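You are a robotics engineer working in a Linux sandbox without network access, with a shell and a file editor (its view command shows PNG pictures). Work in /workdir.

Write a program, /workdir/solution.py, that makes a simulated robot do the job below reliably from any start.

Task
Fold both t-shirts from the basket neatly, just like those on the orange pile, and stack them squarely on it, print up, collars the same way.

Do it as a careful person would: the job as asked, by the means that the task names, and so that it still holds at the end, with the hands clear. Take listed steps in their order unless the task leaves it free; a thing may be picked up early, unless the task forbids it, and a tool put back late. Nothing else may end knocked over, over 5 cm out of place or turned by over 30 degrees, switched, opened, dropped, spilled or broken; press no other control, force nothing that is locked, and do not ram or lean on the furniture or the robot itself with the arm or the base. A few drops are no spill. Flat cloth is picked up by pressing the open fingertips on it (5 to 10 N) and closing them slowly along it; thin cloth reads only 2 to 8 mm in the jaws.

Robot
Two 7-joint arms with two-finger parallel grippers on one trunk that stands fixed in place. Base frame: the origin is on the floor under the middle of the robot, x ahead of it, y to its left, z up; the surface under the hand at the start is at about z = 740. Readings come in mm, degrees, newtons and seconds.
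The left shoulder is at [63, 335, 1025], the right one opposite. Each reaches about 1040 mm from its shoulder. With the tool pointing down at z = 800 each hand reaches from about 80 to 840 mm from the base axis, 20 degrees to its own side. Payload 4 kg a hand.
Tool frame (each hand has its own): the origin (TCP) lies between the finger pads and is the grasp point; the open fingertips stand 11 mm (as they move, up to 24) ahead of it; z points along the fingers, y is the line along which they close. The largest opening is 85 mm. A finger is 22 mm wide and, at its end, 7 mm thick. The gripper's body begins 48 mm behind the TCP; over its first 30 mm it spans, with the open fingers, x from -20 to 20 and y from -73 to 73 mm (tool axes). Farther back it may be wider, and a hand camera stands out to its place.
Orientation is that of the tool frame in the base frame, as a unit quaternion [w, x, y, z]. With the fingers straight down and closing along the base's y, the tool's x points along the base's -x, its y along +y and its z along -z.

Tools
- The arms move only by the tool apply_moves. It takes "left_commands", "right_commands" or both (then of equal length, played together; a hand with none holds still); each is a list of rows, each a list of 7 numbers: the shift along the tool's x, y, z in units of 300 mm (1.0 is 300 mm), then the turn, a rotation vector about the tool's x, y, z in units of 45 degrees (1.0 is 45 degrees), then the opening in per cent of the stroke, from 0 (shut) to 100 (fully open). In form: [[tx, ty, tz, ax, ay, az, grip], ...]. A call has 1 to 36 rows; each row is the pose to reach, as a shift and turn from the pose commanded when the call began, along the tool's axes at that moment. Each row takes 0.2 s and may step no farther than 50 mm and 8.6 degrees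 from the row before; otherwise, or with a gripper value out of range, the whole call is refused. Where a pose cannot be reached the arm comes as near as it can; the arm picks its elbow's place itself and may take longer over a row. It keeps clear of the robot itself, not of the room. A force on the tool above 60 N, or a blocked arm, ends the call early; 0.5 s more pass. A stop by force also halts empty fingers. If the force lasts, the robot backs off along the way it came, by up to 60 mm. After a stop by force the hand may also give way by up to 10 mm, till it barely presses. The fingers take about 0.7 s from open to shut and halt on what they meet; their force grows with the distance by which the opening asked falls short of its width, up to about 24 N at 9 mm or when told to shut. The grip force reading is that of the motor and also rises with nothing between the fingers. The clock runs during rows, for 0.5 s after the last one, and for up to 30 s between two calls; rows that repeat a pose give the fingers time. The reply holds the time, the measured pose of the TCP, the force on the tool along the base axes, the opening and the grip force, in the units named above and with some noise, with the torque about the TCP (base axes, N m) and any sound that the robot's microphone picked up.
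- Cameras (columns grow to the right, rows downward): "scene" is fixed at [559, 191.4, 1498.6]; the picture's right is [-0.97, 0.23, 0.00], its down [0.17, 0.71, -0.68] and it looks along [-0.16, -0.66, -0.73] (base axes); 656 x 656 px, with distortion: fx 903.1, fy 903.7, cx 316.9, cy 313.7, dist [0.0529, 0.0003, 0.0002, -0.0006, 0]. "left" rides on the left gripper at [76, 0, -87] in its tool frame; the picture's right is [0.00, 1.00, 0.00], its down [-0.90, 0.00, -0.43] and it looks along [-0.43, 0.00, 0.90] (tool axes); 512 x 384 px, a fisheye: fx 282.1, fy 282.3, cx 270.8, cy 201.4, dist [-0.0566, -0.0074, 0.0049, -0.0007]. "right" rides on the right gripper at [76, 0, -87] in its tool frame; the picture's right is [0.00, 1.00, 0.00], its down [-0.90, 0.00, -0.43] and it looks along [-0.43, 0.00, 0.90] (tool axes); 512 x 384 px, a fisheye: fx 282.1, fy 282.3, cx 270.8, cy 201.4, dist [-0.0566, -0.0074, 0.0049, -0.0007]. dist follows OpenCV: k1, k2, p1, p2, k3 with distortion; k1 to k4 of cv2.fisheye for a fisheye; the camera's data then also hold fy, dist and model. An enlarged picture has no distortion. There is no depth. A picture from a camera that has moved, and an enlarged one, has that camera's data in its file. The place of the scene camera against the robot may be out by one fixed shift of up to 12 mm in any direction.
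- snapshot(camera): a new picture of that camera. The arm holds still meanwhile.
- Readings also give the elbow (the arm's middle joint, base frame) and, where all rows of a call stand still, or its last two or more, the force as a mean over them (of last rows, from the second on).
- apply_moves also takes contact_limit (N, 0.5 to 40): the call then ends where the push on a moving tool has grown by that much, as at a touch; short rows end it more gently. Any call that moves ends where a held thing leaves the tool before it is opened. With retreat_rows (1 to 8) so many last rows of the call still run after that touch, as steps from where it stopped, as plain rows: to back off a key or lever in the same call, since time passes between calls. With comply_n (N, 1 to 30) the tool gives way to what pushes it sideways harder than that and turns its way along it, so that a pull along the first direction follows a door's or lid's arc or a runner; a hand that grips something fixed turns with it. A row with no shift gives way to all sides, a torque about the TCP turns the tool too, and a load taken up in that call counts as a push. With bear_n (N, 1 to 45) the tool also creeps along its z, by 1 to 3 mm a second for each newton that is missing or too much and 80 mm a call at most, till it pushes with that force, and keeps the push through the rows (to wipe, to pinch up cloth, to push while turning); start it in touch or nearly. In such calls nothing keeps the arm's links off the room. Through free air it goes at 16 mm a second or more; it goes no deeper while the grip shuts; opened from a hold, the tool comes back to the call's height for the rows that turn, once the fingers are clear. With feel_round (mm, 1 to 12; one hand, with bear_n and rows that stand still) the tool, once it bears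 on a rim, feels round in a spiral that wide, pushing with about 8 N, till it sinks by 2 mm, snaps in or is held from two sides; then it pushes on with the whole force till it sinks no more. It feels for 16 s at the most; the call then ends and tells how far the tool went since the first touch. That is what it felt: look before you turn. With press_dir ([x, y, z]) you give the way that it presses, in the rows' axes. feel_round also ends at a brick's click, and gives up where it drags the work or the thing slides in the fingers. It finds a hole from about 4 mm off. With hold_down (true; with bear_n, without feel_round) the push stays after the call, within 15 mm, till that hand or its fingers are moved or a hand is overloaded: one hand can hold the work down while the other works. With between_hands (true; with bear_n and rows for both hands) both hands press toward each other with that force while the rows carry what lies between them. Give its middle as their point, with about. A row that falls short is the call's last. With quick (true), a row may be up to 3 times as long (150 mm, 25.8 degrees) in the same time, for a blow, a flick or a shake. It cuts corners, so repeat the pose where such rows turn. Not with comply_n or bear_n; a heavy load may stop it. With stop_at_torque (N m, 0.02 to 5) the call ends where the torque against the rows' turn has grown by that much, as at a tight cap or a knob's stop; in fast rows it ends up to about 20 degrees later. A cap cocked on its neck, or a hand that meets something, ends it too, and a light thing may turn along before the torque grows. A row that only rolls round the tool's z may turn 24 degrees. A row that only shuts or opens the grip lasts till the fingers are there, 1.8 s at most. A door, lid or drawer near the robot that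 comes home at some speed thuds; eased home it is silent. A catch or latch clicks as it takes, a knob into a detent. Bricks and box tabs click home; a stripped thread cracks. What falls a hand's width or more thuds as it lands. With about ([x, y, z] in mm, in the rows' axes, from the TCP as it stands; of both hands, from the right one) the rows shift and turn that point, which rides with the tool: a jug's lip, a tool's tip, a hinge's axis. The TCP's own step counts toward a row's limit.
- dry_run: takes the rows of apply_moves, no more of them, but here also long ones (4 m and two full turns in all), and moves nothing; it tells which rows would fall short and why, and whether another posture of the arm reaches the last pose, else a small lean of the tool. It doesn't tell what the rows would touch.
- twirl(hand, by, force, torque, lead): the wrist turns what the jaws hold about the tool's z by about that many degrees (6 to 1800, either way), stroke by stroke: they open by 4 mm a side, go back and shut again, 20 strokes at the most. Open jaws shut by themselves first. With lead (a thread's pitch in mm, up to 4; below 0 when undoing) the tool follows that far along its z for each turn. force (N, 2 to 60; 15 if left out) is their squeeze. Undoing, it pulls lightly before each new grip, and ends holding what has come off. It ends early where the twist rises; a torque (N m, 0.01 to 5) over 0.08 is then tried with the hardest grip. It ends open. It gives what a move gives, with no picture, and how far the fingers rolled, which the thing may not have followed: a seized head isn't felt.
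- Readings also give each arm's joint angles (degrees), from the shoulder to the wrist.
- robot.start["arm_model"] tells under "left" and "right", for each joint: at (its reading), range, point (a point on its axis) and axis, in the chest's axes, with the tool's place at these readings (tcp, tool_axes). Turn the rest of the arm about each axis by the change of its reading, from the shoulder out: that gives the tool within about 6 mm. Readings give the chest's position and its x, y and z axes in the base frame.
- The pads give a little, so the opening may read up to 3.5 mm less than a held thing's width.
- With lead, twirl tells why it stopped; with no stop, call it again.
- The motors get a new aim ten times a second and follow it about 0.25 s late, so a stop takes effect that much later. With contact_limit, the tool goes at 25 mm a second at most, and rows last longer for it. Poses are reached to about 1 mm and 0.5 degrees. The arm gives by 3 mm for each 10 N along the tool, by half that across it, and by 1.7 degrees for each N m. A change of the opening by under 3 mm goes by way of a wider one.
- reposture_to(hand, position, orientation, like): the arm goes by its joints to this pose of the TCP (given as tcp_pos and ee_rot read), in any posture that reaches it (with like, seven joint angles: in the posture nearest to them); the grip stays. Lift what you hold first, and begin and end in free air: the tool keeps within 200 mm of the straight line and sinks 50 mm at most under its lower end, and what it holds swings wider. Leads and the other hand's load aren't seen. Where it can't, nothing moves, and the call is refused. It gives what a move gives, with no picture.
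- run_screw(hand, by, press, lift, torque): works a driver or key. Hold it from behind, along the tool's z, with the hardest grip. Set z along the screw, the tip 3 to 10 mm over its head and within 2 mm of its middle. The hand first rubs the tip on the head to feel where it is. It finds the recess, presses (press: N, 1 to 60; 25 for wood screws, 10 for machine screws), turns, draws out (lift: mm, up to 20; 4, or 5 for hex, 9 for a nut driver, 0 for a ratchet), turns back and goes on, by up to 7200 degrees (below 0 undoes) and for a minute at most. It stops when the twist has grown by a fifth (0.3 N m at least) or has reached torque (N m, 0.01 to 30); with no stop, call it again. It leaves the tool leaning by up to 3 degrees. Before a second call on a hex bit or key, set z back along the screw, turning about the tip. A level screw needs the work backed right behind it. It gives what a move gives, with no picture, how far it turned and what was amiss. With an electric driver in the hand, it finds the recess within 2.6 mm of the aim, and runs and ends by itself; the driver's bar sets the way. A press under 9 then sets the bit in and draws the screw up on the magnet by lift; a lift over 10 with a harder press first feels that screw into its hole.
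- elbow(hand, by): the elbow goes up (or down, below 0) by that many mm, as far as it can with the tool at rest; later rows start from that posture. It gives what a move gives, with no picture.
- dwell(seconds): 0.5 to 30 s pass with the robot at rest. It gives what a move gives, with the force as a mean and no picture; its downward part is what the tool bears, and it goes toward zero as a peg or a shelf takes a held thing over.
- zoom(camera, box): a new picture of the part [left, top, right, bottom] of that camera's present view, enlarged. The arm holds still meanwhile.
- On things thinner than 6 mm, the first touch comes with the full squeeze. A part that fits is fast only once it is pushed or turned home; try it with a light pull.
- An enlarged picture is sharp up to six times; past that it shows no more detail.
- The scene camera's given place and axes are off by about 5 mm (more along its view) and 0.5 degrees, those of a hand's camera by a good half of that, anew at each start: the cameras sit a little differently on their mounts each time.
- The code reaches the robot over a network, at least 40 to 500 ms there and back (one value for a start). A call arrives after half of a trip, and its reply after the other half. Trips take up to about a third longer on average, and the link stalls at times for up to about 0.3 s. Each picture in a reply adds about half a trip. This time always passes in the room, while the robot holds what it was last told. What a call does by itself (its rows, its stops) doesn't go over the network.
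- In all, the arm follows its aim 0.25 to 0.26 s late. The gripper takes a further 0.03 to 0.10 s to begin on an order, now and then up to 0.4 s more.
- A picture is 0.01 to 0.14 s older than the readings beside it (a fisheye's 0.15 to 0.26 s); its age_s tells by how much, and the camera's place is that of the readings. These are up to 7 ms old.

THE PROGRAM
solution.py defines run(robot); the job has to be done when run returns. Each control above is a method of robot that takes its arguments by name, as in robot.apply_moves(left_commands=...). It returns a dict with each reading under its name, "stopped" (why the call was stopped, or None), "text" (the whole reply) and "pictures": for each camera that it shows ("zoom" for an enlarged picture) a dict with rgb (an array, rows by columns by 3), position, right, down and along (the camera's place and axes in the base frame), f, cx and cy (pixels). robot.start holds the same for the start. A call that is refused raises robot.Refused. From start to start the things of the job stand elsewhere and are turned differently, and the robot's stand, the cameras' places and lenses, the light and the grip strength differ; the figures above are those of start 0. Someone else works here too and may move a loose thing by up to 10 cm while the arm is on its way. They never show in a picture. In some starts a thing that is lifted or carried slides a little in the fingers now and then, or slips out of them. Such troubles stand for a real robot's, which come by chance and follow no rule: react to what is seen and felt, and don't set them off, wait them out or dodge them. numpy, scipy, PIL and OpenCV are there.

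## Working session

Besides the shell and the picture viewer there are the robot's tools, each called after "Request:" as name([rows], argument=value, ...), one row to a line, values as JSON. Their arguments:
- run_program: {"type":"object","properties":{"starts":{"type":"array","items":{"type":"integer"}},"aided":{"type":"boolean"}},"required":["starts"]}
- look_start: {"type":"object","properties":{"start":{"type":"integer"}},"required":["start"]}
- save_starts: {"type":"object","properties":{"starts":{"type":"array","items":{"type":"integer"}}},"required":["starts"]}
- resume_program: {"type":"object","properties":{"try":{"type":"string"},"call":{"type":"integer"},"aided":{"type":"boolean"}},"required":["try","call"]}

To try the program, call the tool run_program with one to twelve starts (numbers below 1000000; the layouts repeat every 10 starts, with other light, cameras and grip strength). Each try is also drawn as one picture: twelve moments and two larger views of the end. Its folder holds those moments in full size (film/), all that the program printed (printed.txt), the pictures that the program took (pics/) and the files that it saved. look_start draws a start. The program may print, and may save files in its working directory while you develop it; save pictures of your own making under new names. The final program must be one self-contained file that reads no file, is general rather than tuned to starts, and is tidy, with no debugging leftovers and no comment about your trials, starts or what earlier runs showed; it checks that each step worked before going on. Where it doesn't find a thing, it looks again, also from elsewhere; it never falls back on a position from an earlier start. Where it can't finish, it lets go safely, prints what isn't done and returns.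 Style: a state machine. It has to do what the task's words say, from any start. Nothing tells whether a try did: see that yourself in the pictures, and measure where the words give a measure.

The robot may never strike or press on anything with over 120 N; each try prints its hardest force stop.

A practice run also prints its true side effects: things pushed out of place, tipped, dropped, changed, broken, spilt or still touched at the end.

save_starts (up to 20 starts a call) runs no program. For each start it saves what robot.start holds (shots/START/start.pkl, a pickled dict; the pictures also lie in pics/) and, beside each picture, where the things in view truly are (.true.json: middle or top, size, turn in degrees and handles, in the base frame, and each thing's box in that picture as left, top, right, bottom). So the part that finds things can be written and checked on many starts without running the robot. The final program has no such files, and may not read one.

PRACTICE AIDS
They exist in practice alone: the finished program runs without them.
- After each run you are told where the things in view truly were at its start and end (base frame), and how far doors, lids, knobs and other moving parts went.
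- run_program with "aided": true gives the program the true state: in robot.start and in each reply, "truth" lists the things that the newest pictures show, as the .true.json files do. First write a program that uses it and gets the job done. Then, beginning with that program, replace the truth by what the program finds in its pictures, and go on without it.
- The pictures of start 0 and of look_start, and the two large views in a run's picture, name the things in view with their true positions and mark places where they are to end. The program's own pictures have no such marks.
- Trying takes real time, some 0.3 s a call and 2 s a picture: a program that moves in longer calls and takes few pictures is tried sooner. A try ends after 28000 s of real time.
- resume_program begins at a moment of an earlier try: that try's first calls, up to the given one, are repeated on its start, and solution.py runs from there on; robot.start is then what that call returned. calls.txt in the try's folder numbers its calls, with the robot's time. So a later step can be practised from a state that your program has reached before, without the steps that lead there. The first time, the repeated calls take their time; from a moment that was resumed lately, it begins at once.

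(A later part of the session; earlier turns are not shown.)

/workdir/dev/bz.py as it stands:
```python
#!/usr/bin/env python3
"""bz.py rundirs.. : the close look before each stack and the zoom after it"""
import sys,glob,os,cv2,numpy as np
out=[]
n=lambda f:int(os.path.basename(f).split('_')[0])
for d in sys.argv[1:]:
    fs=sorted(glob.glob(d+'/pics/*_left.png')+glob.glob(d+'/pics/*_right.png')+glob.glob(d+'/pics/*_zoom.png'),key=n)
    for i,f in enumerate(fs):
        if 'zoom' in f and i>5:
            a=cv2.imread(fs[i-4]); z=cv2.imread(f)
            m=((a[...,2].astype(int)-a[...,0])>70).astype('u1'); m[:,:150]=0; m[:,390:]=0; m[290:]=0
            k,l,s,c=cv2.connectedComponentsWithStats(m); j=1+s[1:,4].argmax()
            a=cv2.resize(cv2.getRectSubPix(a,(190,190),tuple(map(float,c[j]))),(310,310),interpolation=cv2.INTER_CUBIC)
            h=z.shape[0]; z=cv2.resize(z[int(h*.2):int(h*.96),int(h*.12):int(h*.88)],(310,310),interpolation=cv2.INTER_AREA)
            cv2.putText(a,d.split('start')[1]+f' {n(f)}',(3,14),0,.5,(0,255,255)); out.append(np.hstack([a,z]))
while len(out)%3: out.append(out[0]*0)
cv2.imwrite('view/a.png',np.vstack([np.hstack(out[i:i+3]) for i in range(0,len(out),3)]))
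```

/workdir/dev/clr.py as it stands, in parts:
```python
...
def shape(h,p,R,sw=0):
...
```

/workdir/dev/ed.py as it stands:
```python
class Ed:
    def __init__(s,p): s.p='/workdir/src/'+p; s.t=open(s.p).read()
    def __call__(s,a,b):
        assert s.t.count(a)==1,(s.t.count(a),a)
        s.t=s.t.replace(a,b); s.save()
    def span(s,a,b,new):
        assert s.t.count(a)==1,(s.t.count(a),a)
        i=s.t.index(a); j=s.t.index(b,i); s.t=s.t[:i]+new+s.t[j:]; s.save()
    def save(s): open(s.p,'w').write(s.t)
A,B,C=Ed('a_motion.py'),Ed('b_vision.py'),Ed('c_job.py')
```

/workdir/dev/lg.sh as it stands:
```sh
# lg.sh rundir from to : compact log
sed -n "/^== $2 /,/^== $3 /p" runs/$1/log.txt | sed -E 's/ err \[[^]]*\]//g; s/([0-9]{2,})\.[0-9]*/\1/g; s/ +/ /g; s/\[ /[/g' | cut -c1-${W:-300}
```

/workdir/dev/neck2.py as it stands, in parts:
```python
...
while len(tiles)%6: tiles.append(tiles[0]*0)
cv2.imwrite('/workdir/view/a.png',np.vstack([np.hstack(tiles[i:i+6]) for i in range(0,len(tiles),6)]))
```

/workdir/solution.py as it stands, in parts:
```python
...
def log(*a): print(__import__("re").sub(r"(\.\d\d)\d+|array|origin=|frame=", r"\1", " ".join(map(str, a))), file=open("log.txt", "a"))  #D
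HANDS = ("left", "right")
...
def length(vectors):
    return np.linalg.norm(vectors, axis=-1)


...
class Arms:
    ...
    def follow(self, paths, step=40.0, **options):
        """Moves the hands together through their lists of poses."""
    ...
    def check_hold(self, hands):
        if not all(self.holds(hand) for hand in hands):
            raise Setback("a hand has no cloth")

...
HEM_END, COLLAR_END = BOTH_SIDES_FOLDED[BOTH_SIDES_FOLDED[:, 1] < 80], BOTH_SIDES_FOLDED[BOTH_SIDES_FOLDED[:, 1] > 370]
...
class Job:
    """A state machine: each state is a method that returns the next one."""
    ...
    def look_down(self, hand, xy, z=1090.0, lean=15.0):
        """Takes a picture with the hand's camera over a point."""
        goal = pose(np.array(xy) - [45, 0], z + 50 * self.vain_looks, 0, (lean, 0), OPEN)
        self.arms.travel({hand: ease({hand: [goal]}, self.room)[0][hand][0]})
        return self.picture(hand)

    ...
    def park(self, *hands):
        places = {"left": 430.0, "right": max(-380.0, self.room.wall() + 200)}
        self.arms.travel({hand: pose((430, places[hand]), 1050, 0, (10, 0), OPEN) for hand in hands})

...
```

View /workdir/runs/028_start64/film.png

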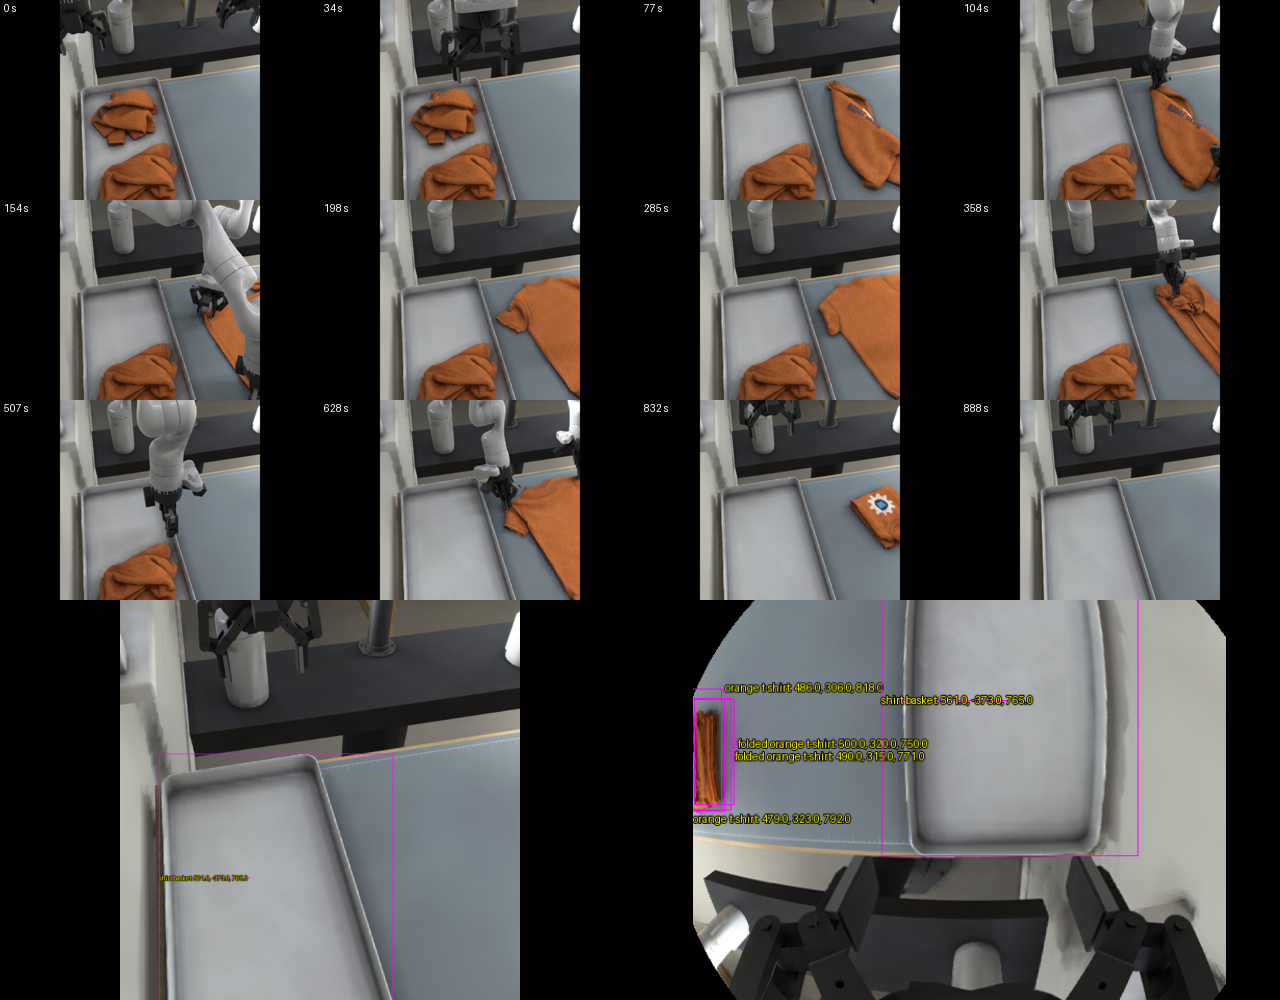

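```bash
cd /workdir && W=260 sh dev/lg.sh 028_start67 25 28 | grep -v travel; python3 - <<'E'
import cv2,numpy as np,glob
fs=sorted(glob.glob('runs/028_start67/pics/*.png'))
fs=[f for f in fs if 275<=int(f.split('/')[-1][:3])<=323]
print([f.split('/')[-1] for f in fs])
ims=[]
for f in fs:
    im=cv2.imread(f)
    if im.shape[:2]!=(384,512): continue
    cv2.putText(im,f.split('/')[-1],(5,20),0,.6,(0,255,255),2); ims.append(im)
ims=[ims[i] for i in (2,3,6,7,10,11)]
cv2.imwrite('view/a.png',np.vstack([np.hstack(ims[i::2]) for i in range(2)]))
E
```

```text
== 25 fold_first_side t=660 real=3823
 plan 0.2 0.1 {'left': ([-0.9, -0.4]), 'right': ([-0.6, -0.8])} {'left': (([537, 210]), 135, ([405, 1., -1.])), 'right': (([831, 96]), 110, ([380, 33, 11]))}
 671: 3 rows 1.5s/2 | l [526 222 805 405 1.2 -1. ] o 36 F [0. 0.6 -0.3] E [304 277 1365] d-1 | r [826 115 810 379 32 11 ] o 38 F [0.1 -0.4 1.1] E [395 -112 1165] d4
 674: 2 rows 3.2s/15 | l [527 222 746 405 1.2 -1. ] o 36 F [-0.2 0.5 -0.7] E [341 269 1332] d-2 | r [826 114 752 379 32 11 ] o 38 F [0.5 -0.5 0.4] E [399 -113 1137] d-3
 675: 3 rows 1.5s/14 | l [527 222 742 405 1.6 -1.1] o 36 F [0.6 0. 5.4] E [341 266 1332] d-3 | r [826 114 747 379 33 11] o 38 F [-0.4 0.3 3.3] E [400 -108 1133] d1
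 677: 2 rows 1.4s/15 | l [527 222 741 405 1.6 -1.2] o 36 F [0.8 0.3 7.4] E [340 271 1333] d1 | r [826 114 747 379 33 11] o 38 F [-1. -0.2 5.4] E [400 -108 1133] d1
 678: 2 rows 1.3s/11 | l [527 222 741 405 1.6 -1.2] o 36 F [-0.2 1.5 7.1] E [340 271 1333] d1 | r [827 114 747 379 33 11] o 38 F [-1.4 -1.7 5.1] E [400 -108 1133] d0
 681: 9 rows 2.9s/27 | l [537 210 748 405 1.1 -1.2] o 4.7 F [0.6 0.2 -0.4] E [343 264 1330] d2 | r [830 97 751 379 32 10] o 3.6 F [-0.4 -0.1 0.3] E [406 -118 1142] d3
 686: 18 rows 4.7s/50 | l [506 24 760 296 31 15] o 4.7 F [0.5 -0.1 0.8] E [224 57 1301] d-6 | r [823 47 759 321 20 22] o 3.2 F [-0.9 -0.2 0.4] E [440 -200 1151] d0
 689: 8 rows 3.0s/20 | l [482 12 863 296 31 15] o 85 F [0.3 0.3 0. ] E [195 115 1358] d-1 | r [807 25 866 322 20 22 ] o 84 F [0.6 -0.5 0.3] E [409 -220 1226] d-0
== 26 inspect t=689 real=3986
 basket 3.07 Frame(([464, -364]), angle=0)
 one side Frame(([834, -18]), angle=170) 0.87
== 27 fold_second_side t=708 real=4010
 plan 0.1 0.1 {'right': ([-0.8, 0.6]), 'left': ([-0.1, 1. ])} {'right': (([476, -125]), -158, ([-68, 0., 7.])), 'left': (([787, -146]), -113, ([-23, 29, -13]))}
 718: 3 rows 1.5s/2 | r [458 -131 807 -68 -0.3 7.1] o 35 F [0.7 0.2 0.6] E [275 -254 1377] d-2 | l [781 -163 810 -22 29 -12] o 38 F [0.6 -1.1 0.2] E [379 98 1165] d2
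 722: 2 rows 4.0s/13 | r [460 -131 750 -68 -0.2 7.1] o 35 F [0.1 0.4 -0.2] E [313 -241 1351] d-0 | l [781 -164 752 -22 29 -12] o 38 F [0.1 -0.7 -0.1] E [386 86 1139] d-3
 723: 3 rows 1.5s/9 | r [459 -131 742 -68 0. 7.2] o 35 F [-0.7 -0.9 3.7] E [319 -239 1344] d-1 | l [780 -164 746 -22 29 -12] o 38 F [0.4 -0.4 3.7] E [386 86 1135] d-2
 724: 2 rows 1.3s/7 | r [460 -131 742 -68 0.2 7.1] o 36 F [-0.7 -0.8 5.6] E [319 -240 1342] d-2 | l [780 -164 746 -22 29 -12] o 38 F [-0.5 0.6 3.5] E [388 84 1136] d-4
 726: 2 rows 1.3s/9 | r [460 -131 742 -68 0.3 7.2] o 36 F [-1.2 -1. 6. ] E [317 -242 1350] d-4 | l [781 -164 746 -22 29 -12] o 38 F [-1.3 1.1 5.4] E [386 84 1134] d-3
 728: 9 rows 2.7s/23 | r [476 -124 748 -68 0.1 7. ] o 3.4 F [-0.3 -0.3 0.4] E [317 -234 1344] d2 | l [786 -145 750 -23 29 -12] o 2.7 F [-0.9 -0.5 0.6] E [390 100 1149] d1
 733: 19 rows 4.8s/42 | r [496 2.7 758 50 29 -16] o 3.4 F [0. -0.4 -0.6] E [231 -57 1297] d-2 | l [798 -66 759 5.1 13 -32] o 2.4 F [-0.8 -0.1 -0.4] E [458 243 1135] d-2
 736: 8 rows 2.9s/18 | r [474 18 864 50 30 -13] o 85 F [-0.9 0.1 -0.3] E [195 -109 1358] d-1 | l [795 -36 864 5.2 13 -33] o 85 F [-0.2 0.1 -1.2] E [440 270 1198] d0
== 28 inspect t=736 real=4142
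['276_left.png', '279_right.png', '281_right.png', '283_left.png', '297_left.png', '299_right.png', '301_right.png', '303_left.png', '317_left.png', '319_right.png', '321_right.png', '323_left.png']
```

View /workdir/view/a.png

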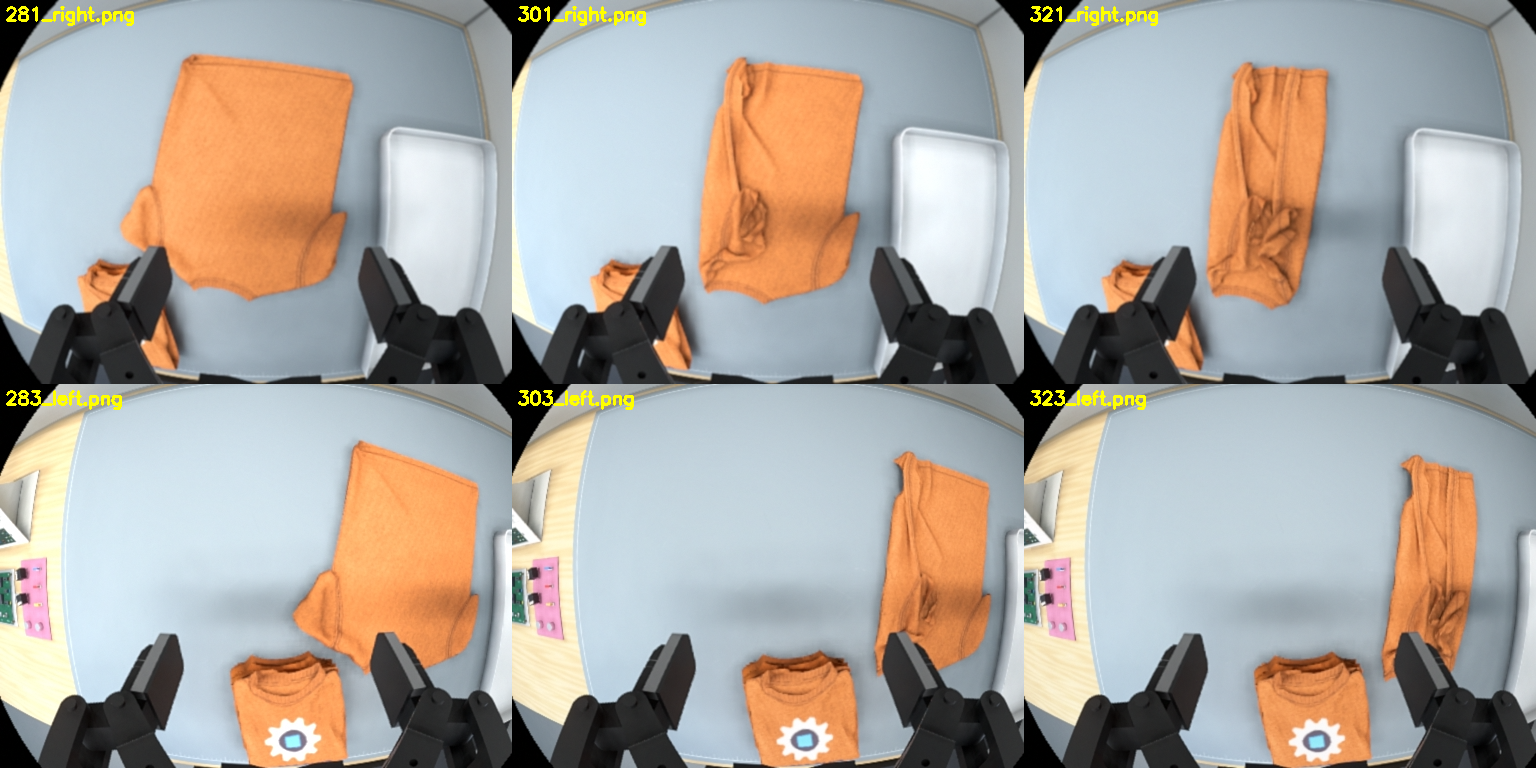

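```bash
cd /workdir && for d in runs/028_start* runs/023_start*; do echo $d; grep -E "^  (bundle|top|strip) " $d/log.txt | sed -E 's/ +/ /g; s/\[ /[/g; s/Frame//' | cut -c1-130; done; cat runs/028_start61/printed.txt | tail -5 | cut -c1-400; tail -2 runs/023_start51/truth.txt | cut -c1-600
```

```text
runs/028_start61
 strip (([591.6, -3.5]), angle=197.86) [161.4 424.7] 0.90
 bundle ((([570. , -34.1]), angle=5.73), ([168. , 199.5]), ([538., -54.])) 5.80
 top [16.1 11. ] 5.30 [-95.3 -100. ] [86.5 107.4]
 strip (([581.2, 0.3]), angle=193.72) [170.7 422.8] 0.99
 bundle ((([577.9, -10.3]), angle=-0.69), ([182.8, 204.1]), ([538., -8.])) 5.43
 top [-6.5 2.8] 9.87 [-99.9 -100.4] [90.5 108.2]
runs/028_start62
 strip (([615.6, 68.2]), angle=202.18) [170.7 425.7] 0.94
 bundle ((([520.6, 45.5]), angle=10.43), ([175.3, 205.6]), ([486., 29.])) 1.02
 top [10.9 7.1] 7.71 [-88. -98.7] [96.3 113.7]
 strip (([602.1, 73.6]), angle=203.13) [172.2 421.3] 0.94
 bundle ((([544.8, 59.5]), angle=10.42), ([176.1, 210.3]), ([496., 48.])) 3.68
 top [3.7 -0.9] 14.20 [-88.8 -99.7] [96.3 120.2]
runs/028_start63
 strip (([671.7, -63.8]), angle=169.23) [179.9 428.7] 0.99
 bundle ((([556.3, -56.8]), angle=-3.90), ([182.1, 204.9]), ([518., -56.])) 6.10
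 top [-2.3 7. ] 8.12 [-93.6 -102.4] [91.5 114.1]
 strip (([669.6, -41.6]), angle=165.89) [181. 428.3] 0.98
 bundle ((([564.4, -62.2]), angle=-1.50), ([188.7, 205.2]), ([520., -64.])) 8.17
 top [6.6 -8.6] 10.82 [-96.6 -110.4] [100.8 106.2]
runs/028_start64
 strip (([535.4, 24.6]), angle=197.84) [181. 429.3] 0.96
 bundle ((([564.9, 38.7]), angle=7.09), ([189. , 211.7]), ([518., 30.])) 8.11
 top [-6.4 -6. ] 15.70 [-105.7 -99.5] [86.4 109.8]
 strip (([517.2, 38.4]), angle=194.41) [171.6 425.6] 0.97
 bundle ((([522.6, 34.8]), angle=14.98), ([170.3, 205.5]), ([486., 24.])) 2.20
 top [6.2 11.6] 14.82 [-99.9 -96. ] [96.2 120.8]
runs/028_start67
 strip (([622.2, 11.6]), angle=170.95) [175.4 424.3] 0.97
 bundle ((([569.2, 4.4]), angle=4.37), ([177.2, 207. ]), ([528., 4.])) 3.38
 top [3.7 0.7] 16.39 [-86.5 -104.7] [106.4 107.6]
 strip (([617.7, 18.9]), angle=171.73) [174.3 424.8] 0.97
 bundle ((([599.7, 8.8]), angle=-21.04), ([196.2, 201.8]), ([564., 24.])) 33.26
 strip (([607.5, 24.7]), angle=157.98) [214.9 199.8] 0.79
runs/028_start69
 strip (([599.9, 64.9]), angle=191.19) [172.9 426.8] 0.98
 bundle ((([547.6, 55.3]), angle=2.61), ([179.6, 206.8]), ([504., 46.])) 4.06
 top [9.2 6.1] 8.32 [-90.2 -99.2] [98.3 111.1]
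 strip (([593.3, 76.9]), angle=191.35) [169. 424.] 1.0
 bundle ((([558.6, 73.3]), angle=2.07), ([174.1, 206. ]), ([512., 74.])) 4.08
 top [-0.7 0.6] 4.36 [-91. -94.5] [93.1 110.4]
runs/023_start50
 strip (([537. , -62.8]), angle=183.67) [170.3 423.7] 0.98
 bundle ((([630.6, -60. ]), angle=5.25), ([175.9, 201.7]), ([598., -80.])) 2.21
 top [4.2 8.1] 12.00 [-102. -103.7] [89.4 110.4]
 strip (([516.7, -67.7]), angle=180.08) [165.3 425.8] 0.99
 bundle ((([605.7, -74.2]), angle=0.04), ([170. , 201.2]), ([562., -74.])) -1.72
 top [-5.4 1.4] 4.76 [-94.8 -101.4] [91.5 110.4]
runs/023_start51
 strip (([606.5, -23.8]), angle=201.30) [170.3 429.8] 0.96
 bundle ((([588. , -34.6]), angle=17.39), ([195.5, 200. ]), ([570., -52.])) 18.66
 top [11.5 20.5] 17.08 [-101.2 -99.9] [107.1 115.6]
 strip (([596.2, 0.3]), angle=198.19) [163.5 423.3] 1.0
 bundle ((([586.3, -19. ]), angle=16.25), ([170.3, 199.4]), ([546., -30.])) -1.25
 top [1.3 -0.2] 10.46 [-95.2 -102. ] [100.5 113.1]
runs/023_start52
 strip (([601. , 62.4]), angle=200.54) [168.1 426.5] 0.96
 bundle ((([610.2, 74.9]), angle=17.90), ([173.7, 209.4]), ([576., 60.])) 5.62
 top [4.6 11.7] 17.64 [-107.6 -115.9] [89.7 111.3]
 strip (([594.6, 70.3]), angle=201.60) [166.8 414.7] 0.94
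 bundle None None
 strip (([561.8, 76.8]), angle=207.29) [176.5 229.3] 0.71
runs/023_start53
 strip (([667.4, -53.2]), angle=165.05) [171.2 426.3] 0.96
 strip (([667.6, -53.4]), angle=165.08) [173.6 418.9] 0.95
 strip (([672.3, -54.4]), angle=165.25) [174.6 410. ] 0.95
 bundle ((([622.4, -27.2]), angle=91.42), ([202.9, 244.4]), ([596., -80.])) 26.92
 strip (([619.7, -23.8]), angle=181.89) [240.9 200.6] 0.90
 strip (([666.9, -37.6]), angle=166.18) [174. 425.1] 0.93
 strip (([671.3, -37.6]), angle=166.05) [175.8 415. ] 0.94
 bundle ((([732.3, -50.8]), angle=-8.33), ([180.1, 212.2]), ([706., -56.])) 10.66
 top [-14.1 29.7] 51.65 [-141.7 -112.7] [87.3 108. ]
runs/023_start57
 strip (([622.1, 23.9]), angle=170.61) [168.6 429.6] 0.99
 bundle ((([642.7, 22.9]), angle=2.29), ([174. , 207.8]), ([600., 14.])) 2.54
 top [3.5 -1.2] 3.37 [-93.4 -107. ] [85.9 100.8]
 strip (([626.3, 23.3]), angle=168.14) [175.8 427.2] 0.98
 strip (([624.2, 24.4]), angle=168.00) [177.6 425.1] 0.95
 strip (([623.2, 24.2]), angle=167.56) [178.1 421.6] 0.94
 bundle ((([672.1, -3.5]), angle=-10.91), ([182.3, 205.4]), ([628., 2.])) 6.41
 top [-8.9 -4.1] 14.02 [-104. -106.4] [91.1 110.7]
runs/023_start59
 strip (([591.3, 62.1]), angle=194.15) [162.7 421.8] 0.96
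 bundle ((([583.3, 64.2]), angle=4.53), ([167.4, 211.3]), ([536., 52.])) 6.67
 bundle ((([581.2, 66.5]), angle=3.43), ([167.5, 206.2]), ([538., 56.])) 1.67
 bundle ((([599. , 52.4]), angle=19.17), ([172.7, 201.6]), ([562., 32.])) 9.20
 top [2.7 6.9] 7.72 [-95.9 -98. ] [97.7 108.8]
survey fetch stretch spreadH^ spreadS first second in_half stack check_pile fetch stretch spreadS spreadH first second in_half stack check_pile finish t=825 real=4664
None {'name': 'folded orange t-shirt', 'centre': [521.0, 285.0, 771.0], 'size': [189.0, 229.0, 21.0], 'yaw': -68.0, 'tilt': 0, 'foot_top_z': [761.0, 782.0]}
None {'name': 'shirt basket', 'centre': [605.0, -424.0, 765.0], 'size': [280.0, 500.0, 50.0], 'yaw': -91.0, 'tilt': 0, 'foot_top_z': [740.0, 790.0]}
```

```bash
cd /workdir && cp -r src src_ctx7 && PYTHONPATH=dev python3 - <<'E'
from ed import *
C("""FOLDED_SIZE).max() > 28:
            return next(self.choices)""","""FOLDED_SIZE).max() > NEAT:
            return next(self.choices)""")
C("""NEAREST = 230.0 ""","""NEAT = 16.0                     # how far a folded shirt may stick out past the outline of those on the pile
NEAREST = 230.0 """)
C("""            self.stacked += 1
            room.pile_top""","""            self.stacked, self.retakes = self.stacked + 1, 0
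            room.pile_top""")
E
cat mk.sh
cat > dev/inject.py <<'E'

LIMIT = 4300
_PILES = {0:(386,256),1:(521,285),2:(520,342),3:(423,188),4:(490,315),5:(407,216),6:(457,284),7:(354,250),8:(517,270),9:(555,379)}
_HEAD = {0:24,1:22,2:21,3:-3,4:2,5:20,6:15,7:6,8:11,9:16}
# state, nth carry of it, poses done before the loss, hands that lose the cloth
_PLAN = {0: [("fetch", 0, 4, ("right",)), ("stack", 1, 1, ("left",))],
         1: [("stack", 2, 2, HANDS)],
         4: [("glance",), ("grown",)],
         5: [("spread", 0, 4, ("right",)), ("fold_in_half", 0, 6, ("left",))],
         6: [("stretch", 0, 4, ("left",)), ("fold_side", 0, 3, ("right",)), ("grown",)],
         8: [("stack", 2, 3, ("right",))]}
def _plan(job):
    if not hasattr(job, "plan_"):
        k = min(_PILES, key=lambda k: length(job.room.pile.origin - _PILES[k]) + 2 * abs(job.room.pile.angle - _HEAD[k]))
        job.plan_ = list(_PLAN.get(k, [])); log("  INJECT layout", k, job.plan_)
    return job.plan_
_take, _carry, _glance, _check = Job.take, Job.carry, Job.glance, Job.check_pile
def take(self, step, plans):
    self.nth_ = 0
    return _take(self, step, plans)
def carry(self, paths, part=slice(None), **options):
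    for item in _plan(self):
        if item[0] == self.last.__name__ and item[1] == self.nth_:
            self.plan_.remove(item); log("  INJECT", item)
            self.arms.follow({h: p[part][:item[2]] for h, p in paths.items()}, **options)
            self.arms.follow({h: [np.r_[self.arms.aim[h][:6], o] for o in (25, 25, 25, 25, 25, 0, 0)] for h in item[3]})
            self.arms.check_hold(paths)
    self.nth_ += 1
    return _carry(self, paths, part, **options)
def glance(self, frame, edge, z, limit):
    found = _glance(self, frame, edge, z, limit)
    if edge is COLLAR_END and ("glance",) in _plan(self):
        self.plan_.remove(("glance",)); log("  INJECT glance"); return None
    return found
def check_pile(self):
    if ("grown",) in _plan(self):
        self.plan_.remove(("grown",)); log("  INJECT grown")
        self.park("right"); self.look_down("left", self.room.pile.origin + [20, 0])
        return self.take_off
    return _check(self)
Job.take, Job.carry, Job.glance, Job.check_pile = take, carry, glance, check_pile
E
./mk.sh && OMP_NUM_THREADS=1 timeout 400 python3 dev/fake.py 022 2>&1 | tail -3 | cut -c1-400; cat dev/inject.py >> solution.py && python3 -c "import solution" && OMP_NUM_THREADS=1 timeout 150 python3 dev/fake.py 422 2>&1 | tail -3 | cut -c1-400; ls STOP
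```

```text
#!/bin/sh
cd /workdir && python3 build.py "$@" src/a_motion.py src/b_vision.py src/c_job.py
022 survey fetch spreadH (spreadS^) turn_asideS^ spreadH^ first second in_half stack check_pile fetch stretch spreadS first second in_half stack check_pile finish t=634 real=69
   wall gap 178 ups 0
422 survey fetch spreadH (spreadS^) turn_asideS^ spreadH^ first second in_half stack check_pile take_off check_pile fetch stretch spreadS first second in_half stack check_pile fetch look_again survey fetch look_again survey t=770 real=80
Not done: 2 of 2 shirts are not folded and stacked.
   wall gap 141 ups 0
ls: cannot access 'STOP': No such file or directory
```

Request:
run_program(starts=[100,101,104,105,106,108], aided=true)

```text
start 100: the program ran to its end; ended at 987 s after 367 calls; force stops 0; side effects: none; picture: runs/029_start100/film.png
truly, at the start (base frame, mm): orange t-shirt middle [575.0, -460.0, 770.0], its own corners (two of the hem, then the upper outer ends) [[557.0, -452.0, 745.0], [591.0, -511.0, 745.0], [612.0, -548.0, 749.0], [510.0, -386.0, 745.0]], the middle of its top edge [574.0, -575.0, 745.0], 24% lying open; orange t-shirt middle [336.0, -465.0, 766.0], its own corners (two of the hem, then the upper outer ends) [[388.0, -459.0, 749.0], [369.0, -467.0, 746.0], [299.0, -407.0, 745.0], [420.0, -545.0, 745.0]], the middle of its top edge [287.0, -509.0, 746.0], 22% lying open; shirt basket middle [460.0, -475.0, 765.0], turned -91.0 degrees; folded orange t-shirt middle [386.0, 256.0, 771.0], turned -66.0 degrees; folded orange t-shirt middle [393.0, 263.0, 750.0], turned -68.0 degrees
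truly, at the end (base frame, mm): orange t-shirt middle [575.0, -460.0, 770.0], its own corners (two of the hem, then the upper outer ends) [[557.0, -452.0, 745.0], [591.0, -511.0, 745.0], [612.0, -548.0, 749.0], [510.0, -386.0, 745.0]], the middle of its top edge [574.0, -575.0, 745.0], 24% lying open; orange t-shirt middle [389.0, 258.0, 795.0], its own corners (two of the hem, then the upper outer ends) [[451.0, 343.0, 796.0], [488.0, 243.0, 800.0], [379.0, 264.0, 787.0], [397.0, 231.0, 794.0]], the middle of its top edge [484.0, 294.0, 788.0], 26% lying open; folded orange t-shirt middle [386.0, 256.0, 771.0], turned -66.0 degrees; folded orange t-shirt middle [393.0, 263.0, 750.0], turned -68.0 degrees
survey fetch !a hand has no cloth recover spreadH stretch spreadS^ spreadH first second in_half stack !a hand has no cloth recover stack draw_out draw_out stretch spreadS^ first second in_half stack check_pile fetch t=986 real=4449
Not done: 1 of 2 shirts are not folded and stacked.

start 101: the program ran to its end; ended at 944 s after 395 calls; force stops 0; side effects: none; picture: runs/029_start101/film.png
truly, at the start (base frame, mm): orange t-shirt middle [719.0, -409.0, 770.0], its own corners (two of the hem, then the upper outer ends) [[702.0, -401.0, 745.0], [736.0, -460.0, 745.0], [757.0, -497.0, 749.0], [654.0, -336.0, 745.0]], the middle of its top edge [719.0, -524.0, 745.0], 24% lying open; orange t-shirt middle [480.0, -415.0, 766.0], its own corners (two of the hem, then the upper outer ends) [[532.0, -409.0, 749.0], [513.0, -417.0, 746.0], [444.0, -357.0, 745.0], [564.0, -494.0, 745.0]], the middle of its top edge [432.0, -459.0, 746.0], 23% lying open; shirt basket middle [605.0, -424.0, 765.0], turned -91.0 degrees; folded orange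 t-shirt middle [520.0, 285.0, 771.0], turned -68.0 degrees
truly, at the end (base frame, mm): orange t-shirt middle [593.0, -23.0, 745.0], its own corners (two of the hem, then the upper outer ends) [[734.0, 117.0, 742.0], [845.0, -124.0, 745.0], [536.0, -271.0, 746.0], [451.0, 144.0, 741.0]], the middle of its top edge [411.0, -64.0, 742.0], 90% lying open; orange t-shirt middle [510.0, 290.0, 798.0], its own corners (two of the hem, then the upper outer ends) [[590.0, 345.0, 785.0], [614.0, 287.0, 790.0], [471.0, 289.0, 787.0], [487.0, 302.0, 807.0]], the middle of its top edge [614.0, 304.0, 804.0], 25% lying open; folded orange t-shirt middle [520.0, 285.0, 771.0], turned -68.0 degrees; folded orange t-shirt middle [528.0, 293.0, 750.0], turned -70.0 degrees
survey fetch spreadS^ spreadH first second in_half stack !a hand has no cloth recover check_pile take_off stack draw_out stretch spreadH^ first second in_half stack check_pile fetch stretch spreadS spreadH t=944 real=4471
Not done: 1 of 2 shirts are not folded and stacked.

start 104: the program ran to its end; ended at 922 s after 389 calls; force stops 0; side effects: none; picture: runs/029_start104/film.png
truly, at the start (base frame, mm): orange t-shirt middle [676.0, -356.0, 770.0], its own corners (two of the hem, then the upper outer ends) [[658.0, -349.0, 745.0], [693.0, -407.0, 745.0], [715.0, -443.0, 749.0], [609.0, -284.0, 745.0]], the middle of its top edge [677.0, -471.0, 745.0], 24% lying open; orange t-shirt middle [437.0, -366.0, 766.0], its own corners (two of the hem, then the upper outer ends) [[489.0, -359.0, 749.0], [470.0, -367.0, 746.0], [399.0, -309.0, 745.0], [522.0, -444.0, 745.0]], the middle of its top edge [389.0, -410.0, 746.0], 23% lying open; shirt basket middle [561.0, -373.0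, 765.0], turned -90.0 degrees
truly, at the end (base frame, mm): orange t-shirt middle [480.0, 313.0, 818.0], its own corners (two of the hem, then the upper outer ends) [[590.0, 348.0, 816.0], [593.0, 286.0, 810.0], [444.0, 332.0, 808.0], [477.0, 292.0, 819.0]], the middle of its top edge [581.0, 314.0, 814.0], 25% lying open; orange t-shirt middle [479.0, 309.0, 793.0], its own corners (two of the hem, then the upper outer ends) [[587.0, 340.0, 790.0], [580.0, 290.0, 797.0], [442.0, 261.0, 790.0], [464.0, 304.0, 786.0]], the middle of its top edge [583.0, 331.0, 798.0], 26% lying open; folded orange t-shirt middle [490.0, 315.0, 771.0], turned -88.0 degrees; folded orange t-shirt middle [500.0, 320.0, 750.0], turned -90.0 degrees; shirt basket middle [561.0, -373.0, 765.0], turned -90.0 degrees
survey fetch spreadS^ spreadH first second in_half stack stack check_pile take_off !a hand has no cloth recover check_pile fetch stretch spreadS spreadH spreadS first second in_half stack check_pile finish t=922 real=4314

start 105: the program ran to its end; ended at 1015 s after 356 calls; force stops 0; side effects: none; picture: runs/029_start105/film.png
truly, at the start (base frame, mm): orange t-shirt middle [571.0, -463.0, 770.0], its own corners (two of the hem, then the upper outer ends) [[553.0, -455.0, 745.0], [587.0, -514.0, 745.0], [609.0, -550.0, 749.0], [505.0, -390.0, 745.0]], the middle of its top edge [571.0, -578.0, 745.0], 24% lying open; orange t-shirt middle [332.0, -470.0, 766.0], its own corners (two of the hem, then the upper outer ends) [[383.0, -464.0, 749.0], [364.0, -472.0, 746.0], [294.0, -413.0, 745.0], [416.0, -549.0, 745.0]], the middle of its top edge [284.0, -515.0, 746.0], 23% lying open; shirt basket middle [456.0, -479.0, 765.0], turned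 -90.0 degrees; folded orange t-shirt middle [407.0, 216.0, 771.0], turned -70.0 degrees; folded orange t-shirt middle [416.0, 225.0, 750.0], turned -72.0 degrees
truly, at the end (base frame, mm): orange t-shirt middle [571.0, -463.0, 770.0], its own corners (two of the hem, then the upper outer ends) [[553.0, -455.0, 745.0], [587.0, -514.0, 745.0], [609.0, -550.0, 749.0], [505.0, -390.0, 745.0]], the middle of its top edge [571.0, -578.0, 745.0], 24% lying open; orange t-shirt middle [454.0, -35.0, 750.0], its own corners (two of the hem, then the upper outer ends) [[310.0, -53.0, 742.0], [597.0, -110.0, 742.0], [641.0, 98.0, 761.0], [325.0, 71.0, 741.0]], the middle of its top edge [454.0, -20.0, 765.0], 50% lying open; folded orange t-shirt middle [407.0, 216.0, 771.0], turned -70.0 degrees; folded orange t-shirt middle [416.0, 225.0, 750.0], turned -72.0 degrees
survey fetch stretch (spreadH^) turn_asideH^ spreadH !a hand has no cloth recover draw_out spreadS stretch draw_out stretch spreadS^ spreadH first second in_half !a hand has no cloth recover stack draw_out stretch (spreadS) turn_asideS spreadH^ t=1014 real=4503
Not done: 2 of 2 shirts are not folded and stacked.

start 106: the program ran to its end; ended at 1001 s after 371 calls; force stops 0; side effects: none; picture: runs/029_start106/film.png
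truly, at the start (base frame, mm): orange t-shirt middle [631.0, -411.0, 770.0], its own corners (two of the hem, then the upper outer ends) [[614.0, -403.0, 745.0], [648.0, -461.0, 745.0], [669.0, -498.0, 749.0], [566.0, -337.0, 745.0]], the middle of its top edge [631.0, -526.0, 745.0], 24% lying open; orange t-shirt middle [392.0, -416.0, 766.0], its own corners (two of the hem, then the upper outer ends) [[444.0, -410.0, 749.0], [425.0, -419.0, 746.0], [355.0, -359.0, 745.0], [476.0, -496.0, 745.0]], the middle of its top edge [344.0, -461.0, 746.0], 23% lying open; shirt basket middle [517.0, -426.0, 765.0], turned -90.0 degrees; folded orange t-shirt middle [457.0, 284.0, 771.0], turned -75.0 degrees
truly, at the end (base frame, mm): orange t-shirt middle [631.0, -411.0, 770.0], its own corners (two of the hem, then the upper outer ends) [[614.0, -403.0, 745.0], [648.0, -461.0, 745.0], [669.0, -498.0, 749.0], [566.0, -337.0, 745.0]], the middle of its top edge [631.0, -526.0, 745.0], 24% lying open; orange t-shirt middle [532.0, 14.0, 759.0], its own corners (two of the hem, then the upper outer ends) [[386.0, 84.0, 742.0], [363.0, -39.0, 745.0], [579.0, -21.0, 741.0], [641.0, 113.0, 766.0]], the middle of its top edge [589.0, 92.0, 742.0], 43% lying open; folded orange t-shirt middle [457.0, 284.0, 771.0], turned -75.0 degrees; folded orange t-shirt middle [467.0, 296.0, 750.0], turned -77.0 degrees
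survey fetch spreadS^ spreadH first !a hand has no cloth recover stretch !a hand has no cloth recover draw_out stretch (spreadH^) turn_asideH^ spreadH stretch spreadS^ spreadH first second in_half stack check_pile take_off stack draw_out stretch t=1000 real=4492
Not done: 2 of 2 shirts are not folded and stacked.

start 108: the program ran to its end; ended at 831 s after 329 calls; force stops 0; side effects: none; picture: runs/029_start108/film.png
truly, at the start (base frame, mm): orange t-shirt middle [726.0, -406.0, 770.0], its own corners (two of the hem, then the upper outer ends) [[708.0, -399.0, 745.0], [743.0, -457.0, 745.0], [765.0, -493.0, 749.0], [659.0, -334.0, 745.0]], the middle of its top edge [728.0, -521.0, 745.0], 24% lying open; orange t-shirt middle [487.0, -417.0, 766.0], its own corners (two of the hem, then the upper outer ends) [[539.0, -410.0, 749.0], [520.0, -419.0, 746.0], [449.0, -361.0, 745.0], [573.0, -495.0, 745.0]], the middle of its top edge [440.0, -462.0, 746.0], 22% lying open; folded orange t-shirt middle [517.0, 270.0, 771.0], turned -79.0 degrees; folded orange t-shirt middle [528.0, 282.0, 750.0], turned -82.0 degrees
truly, at the end (base frame, mm): orange t-shirt middle [508.0, 269.0, 821.0], its own corners (two of the hem, then the upper outer ends) [[606.0, 321.0, 811.0], [618.0, 268.0, 796.0], [460.0, 247.0, 818.0], [481.0, 270.0, 829.0]], the middle of its top edge [602.0, 293.0, 814.0], 24% lying open; orange t-shirt middle [498.0, 288.0, 796.0], its own corners (two of the hem, then the upper outer ends) [[600.0, 319.0, 786.0], [526.0, 301.0, 783.0], [491.0, 279.0, 798.0], [459.0, 282.0, 786.0]], the middle of its top edge [599.0, 315.0, 798.0], 24% lying open; folded orange t-shirt middle [517.0, 270.0, 771.0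], turned -79.0 degrees; folded orange t-shirt middle [528.0, 282.0, 750.0], turned -82.0 degrees; shirt basket middle [611.0, -424.0, 765.0], turned -89.0 degrees
survey fetch spreadS^ spreadH first second in_half stack check_pile fetch stretch spreadS spreadH first second in_half stack check_pile finish t=831 real=4071
```

```bash
cd /workdir; for d in runs/029_start*; do echo $d; grep -E "^  (bundle|top|INJECT) " $d/log.txt | sed -E 's/ +/ /g; s/\[ /[/g; s/Frame//' | cut -c1-130; done; python3 dev/bz.py runs/029_start*
```

```text
runs/029_start100
 INJECT layout 0 [('fetch', 0, 4, ('right',)), ('stack', 1, 1, ('left',))]
 INJECT ('fetch', 0, 4, ('right',))
 bundle ((([575.9, -81. ]), angle=2.26), ([178.9, 208.4]), ([530., -74.])) 2.82
 INJECT ('stack', 1, 1, ('left',))
 bundle None None
 bundle ((([540. , -86.8]), angle=-1.82), ([179.3, 203.9]), ([504., -88.])) 2.53
 top [-1.7 15.7] 18.38 [-102.5 -103.4] [102.8 124.4]
runs/029_start101
 INJECT layout 1 [('stack', 2, 2, ('left', 'right'))]
 bundle ((([554.7, -12.8]), angle=11.59), ([171.1, 202.3]), ([520., -22.])) -1.12
 INJECT ('stack', 2, 2, ('left', 'right'))
 top [2.8 -31.2] 10.48 [-91.5 -116.5] [94.4 114.8]
 bundle None None
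 bundle ((([551.5, -36.6]), angle=12.51), ([188.1, 198. ]), ([512., -48.])) 7.41
 top [-5.6 9.5] 16.24 [-106.2 -98.9] [86.5 106.2]
runs/029_start104
 INJECT layout 4 [('glance',), ('grown',)]
 bundle ((([554.5, 44.2]), angle=11.93), ([182.6, 214.6]), ([510., 46.])) 7.62
 INJECT glance
 bundle ((([544.3, 47.6]), angle=12.70), ([184.9, 205.4]), ([502., 48.])) 6.49
 INJECT grown
 top [-9.2 -4. ] 5.81 [-93.5 -102.6] [95.8 111.5]
 bundle ((([541.2, 50. ]), angle=11.86), ([179.4, 213. ]), ([494., 46.])) 4.48
 top [-9.2 -6. ] 3.14 [-93.1 -106.7] [91.5 107.5]
runs/029_start105
 INJECT layout 5 [('spread', 0, 4, ('right',)), ('fold_in_half', 0, 6, ('left',))]
 INJECT ('spread', 0, 4, ('right',))
 INJECT ('fold_in_half', 0, 6, ('left',))
 bundle None None
runs/029_start106
 INJECT layout 6 [('stretch', 0, 4, ('left',)), ('fold_side', 0, 3, ('right',)), ('grown',)]
 INJECT ('fold_side', 0, 3, ('right',))
 INJECT ('stretch', 0, 4, ('left',))
 bundle ((([574.9, 12.4]), angle=5.93), ([173., 210.]), ([534., 2.])) 9.66
 INJECT grown
 bundle None None
runs/029_start108
 INJECT layout 8 [('stack', 2, 3, ('right',))]
 bundle ((([526.2, -32.3]), angle=18.40), ([173. , 210.4]), ([478., -36.])) 3.94
 INJECT ('stack', 2, 3, ('right',))
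 top [-12.6 -2.6] 14.61 [-104.6 -106. ] [85.1 106.4]
 bundle ((([557. , -24.5]), angle=10.42), ([172.4, 207. ]), ([510., -30.])) 2.88
 top [-2.4 -2.4] 6.81 [-96.8 -102.3] [89.2 106.8]Traceback (most recent call last):
  File "/workdir/dev/bz.py", line 12, in <module>
    k,l,s,c=cv2.connectedComponentsWithStats(m); j=1+s[1:,4].argmax()
                                                     ~~~~~~~~~~~~~~^^
ValueError: attempt to get argmax of an empty sequence
```

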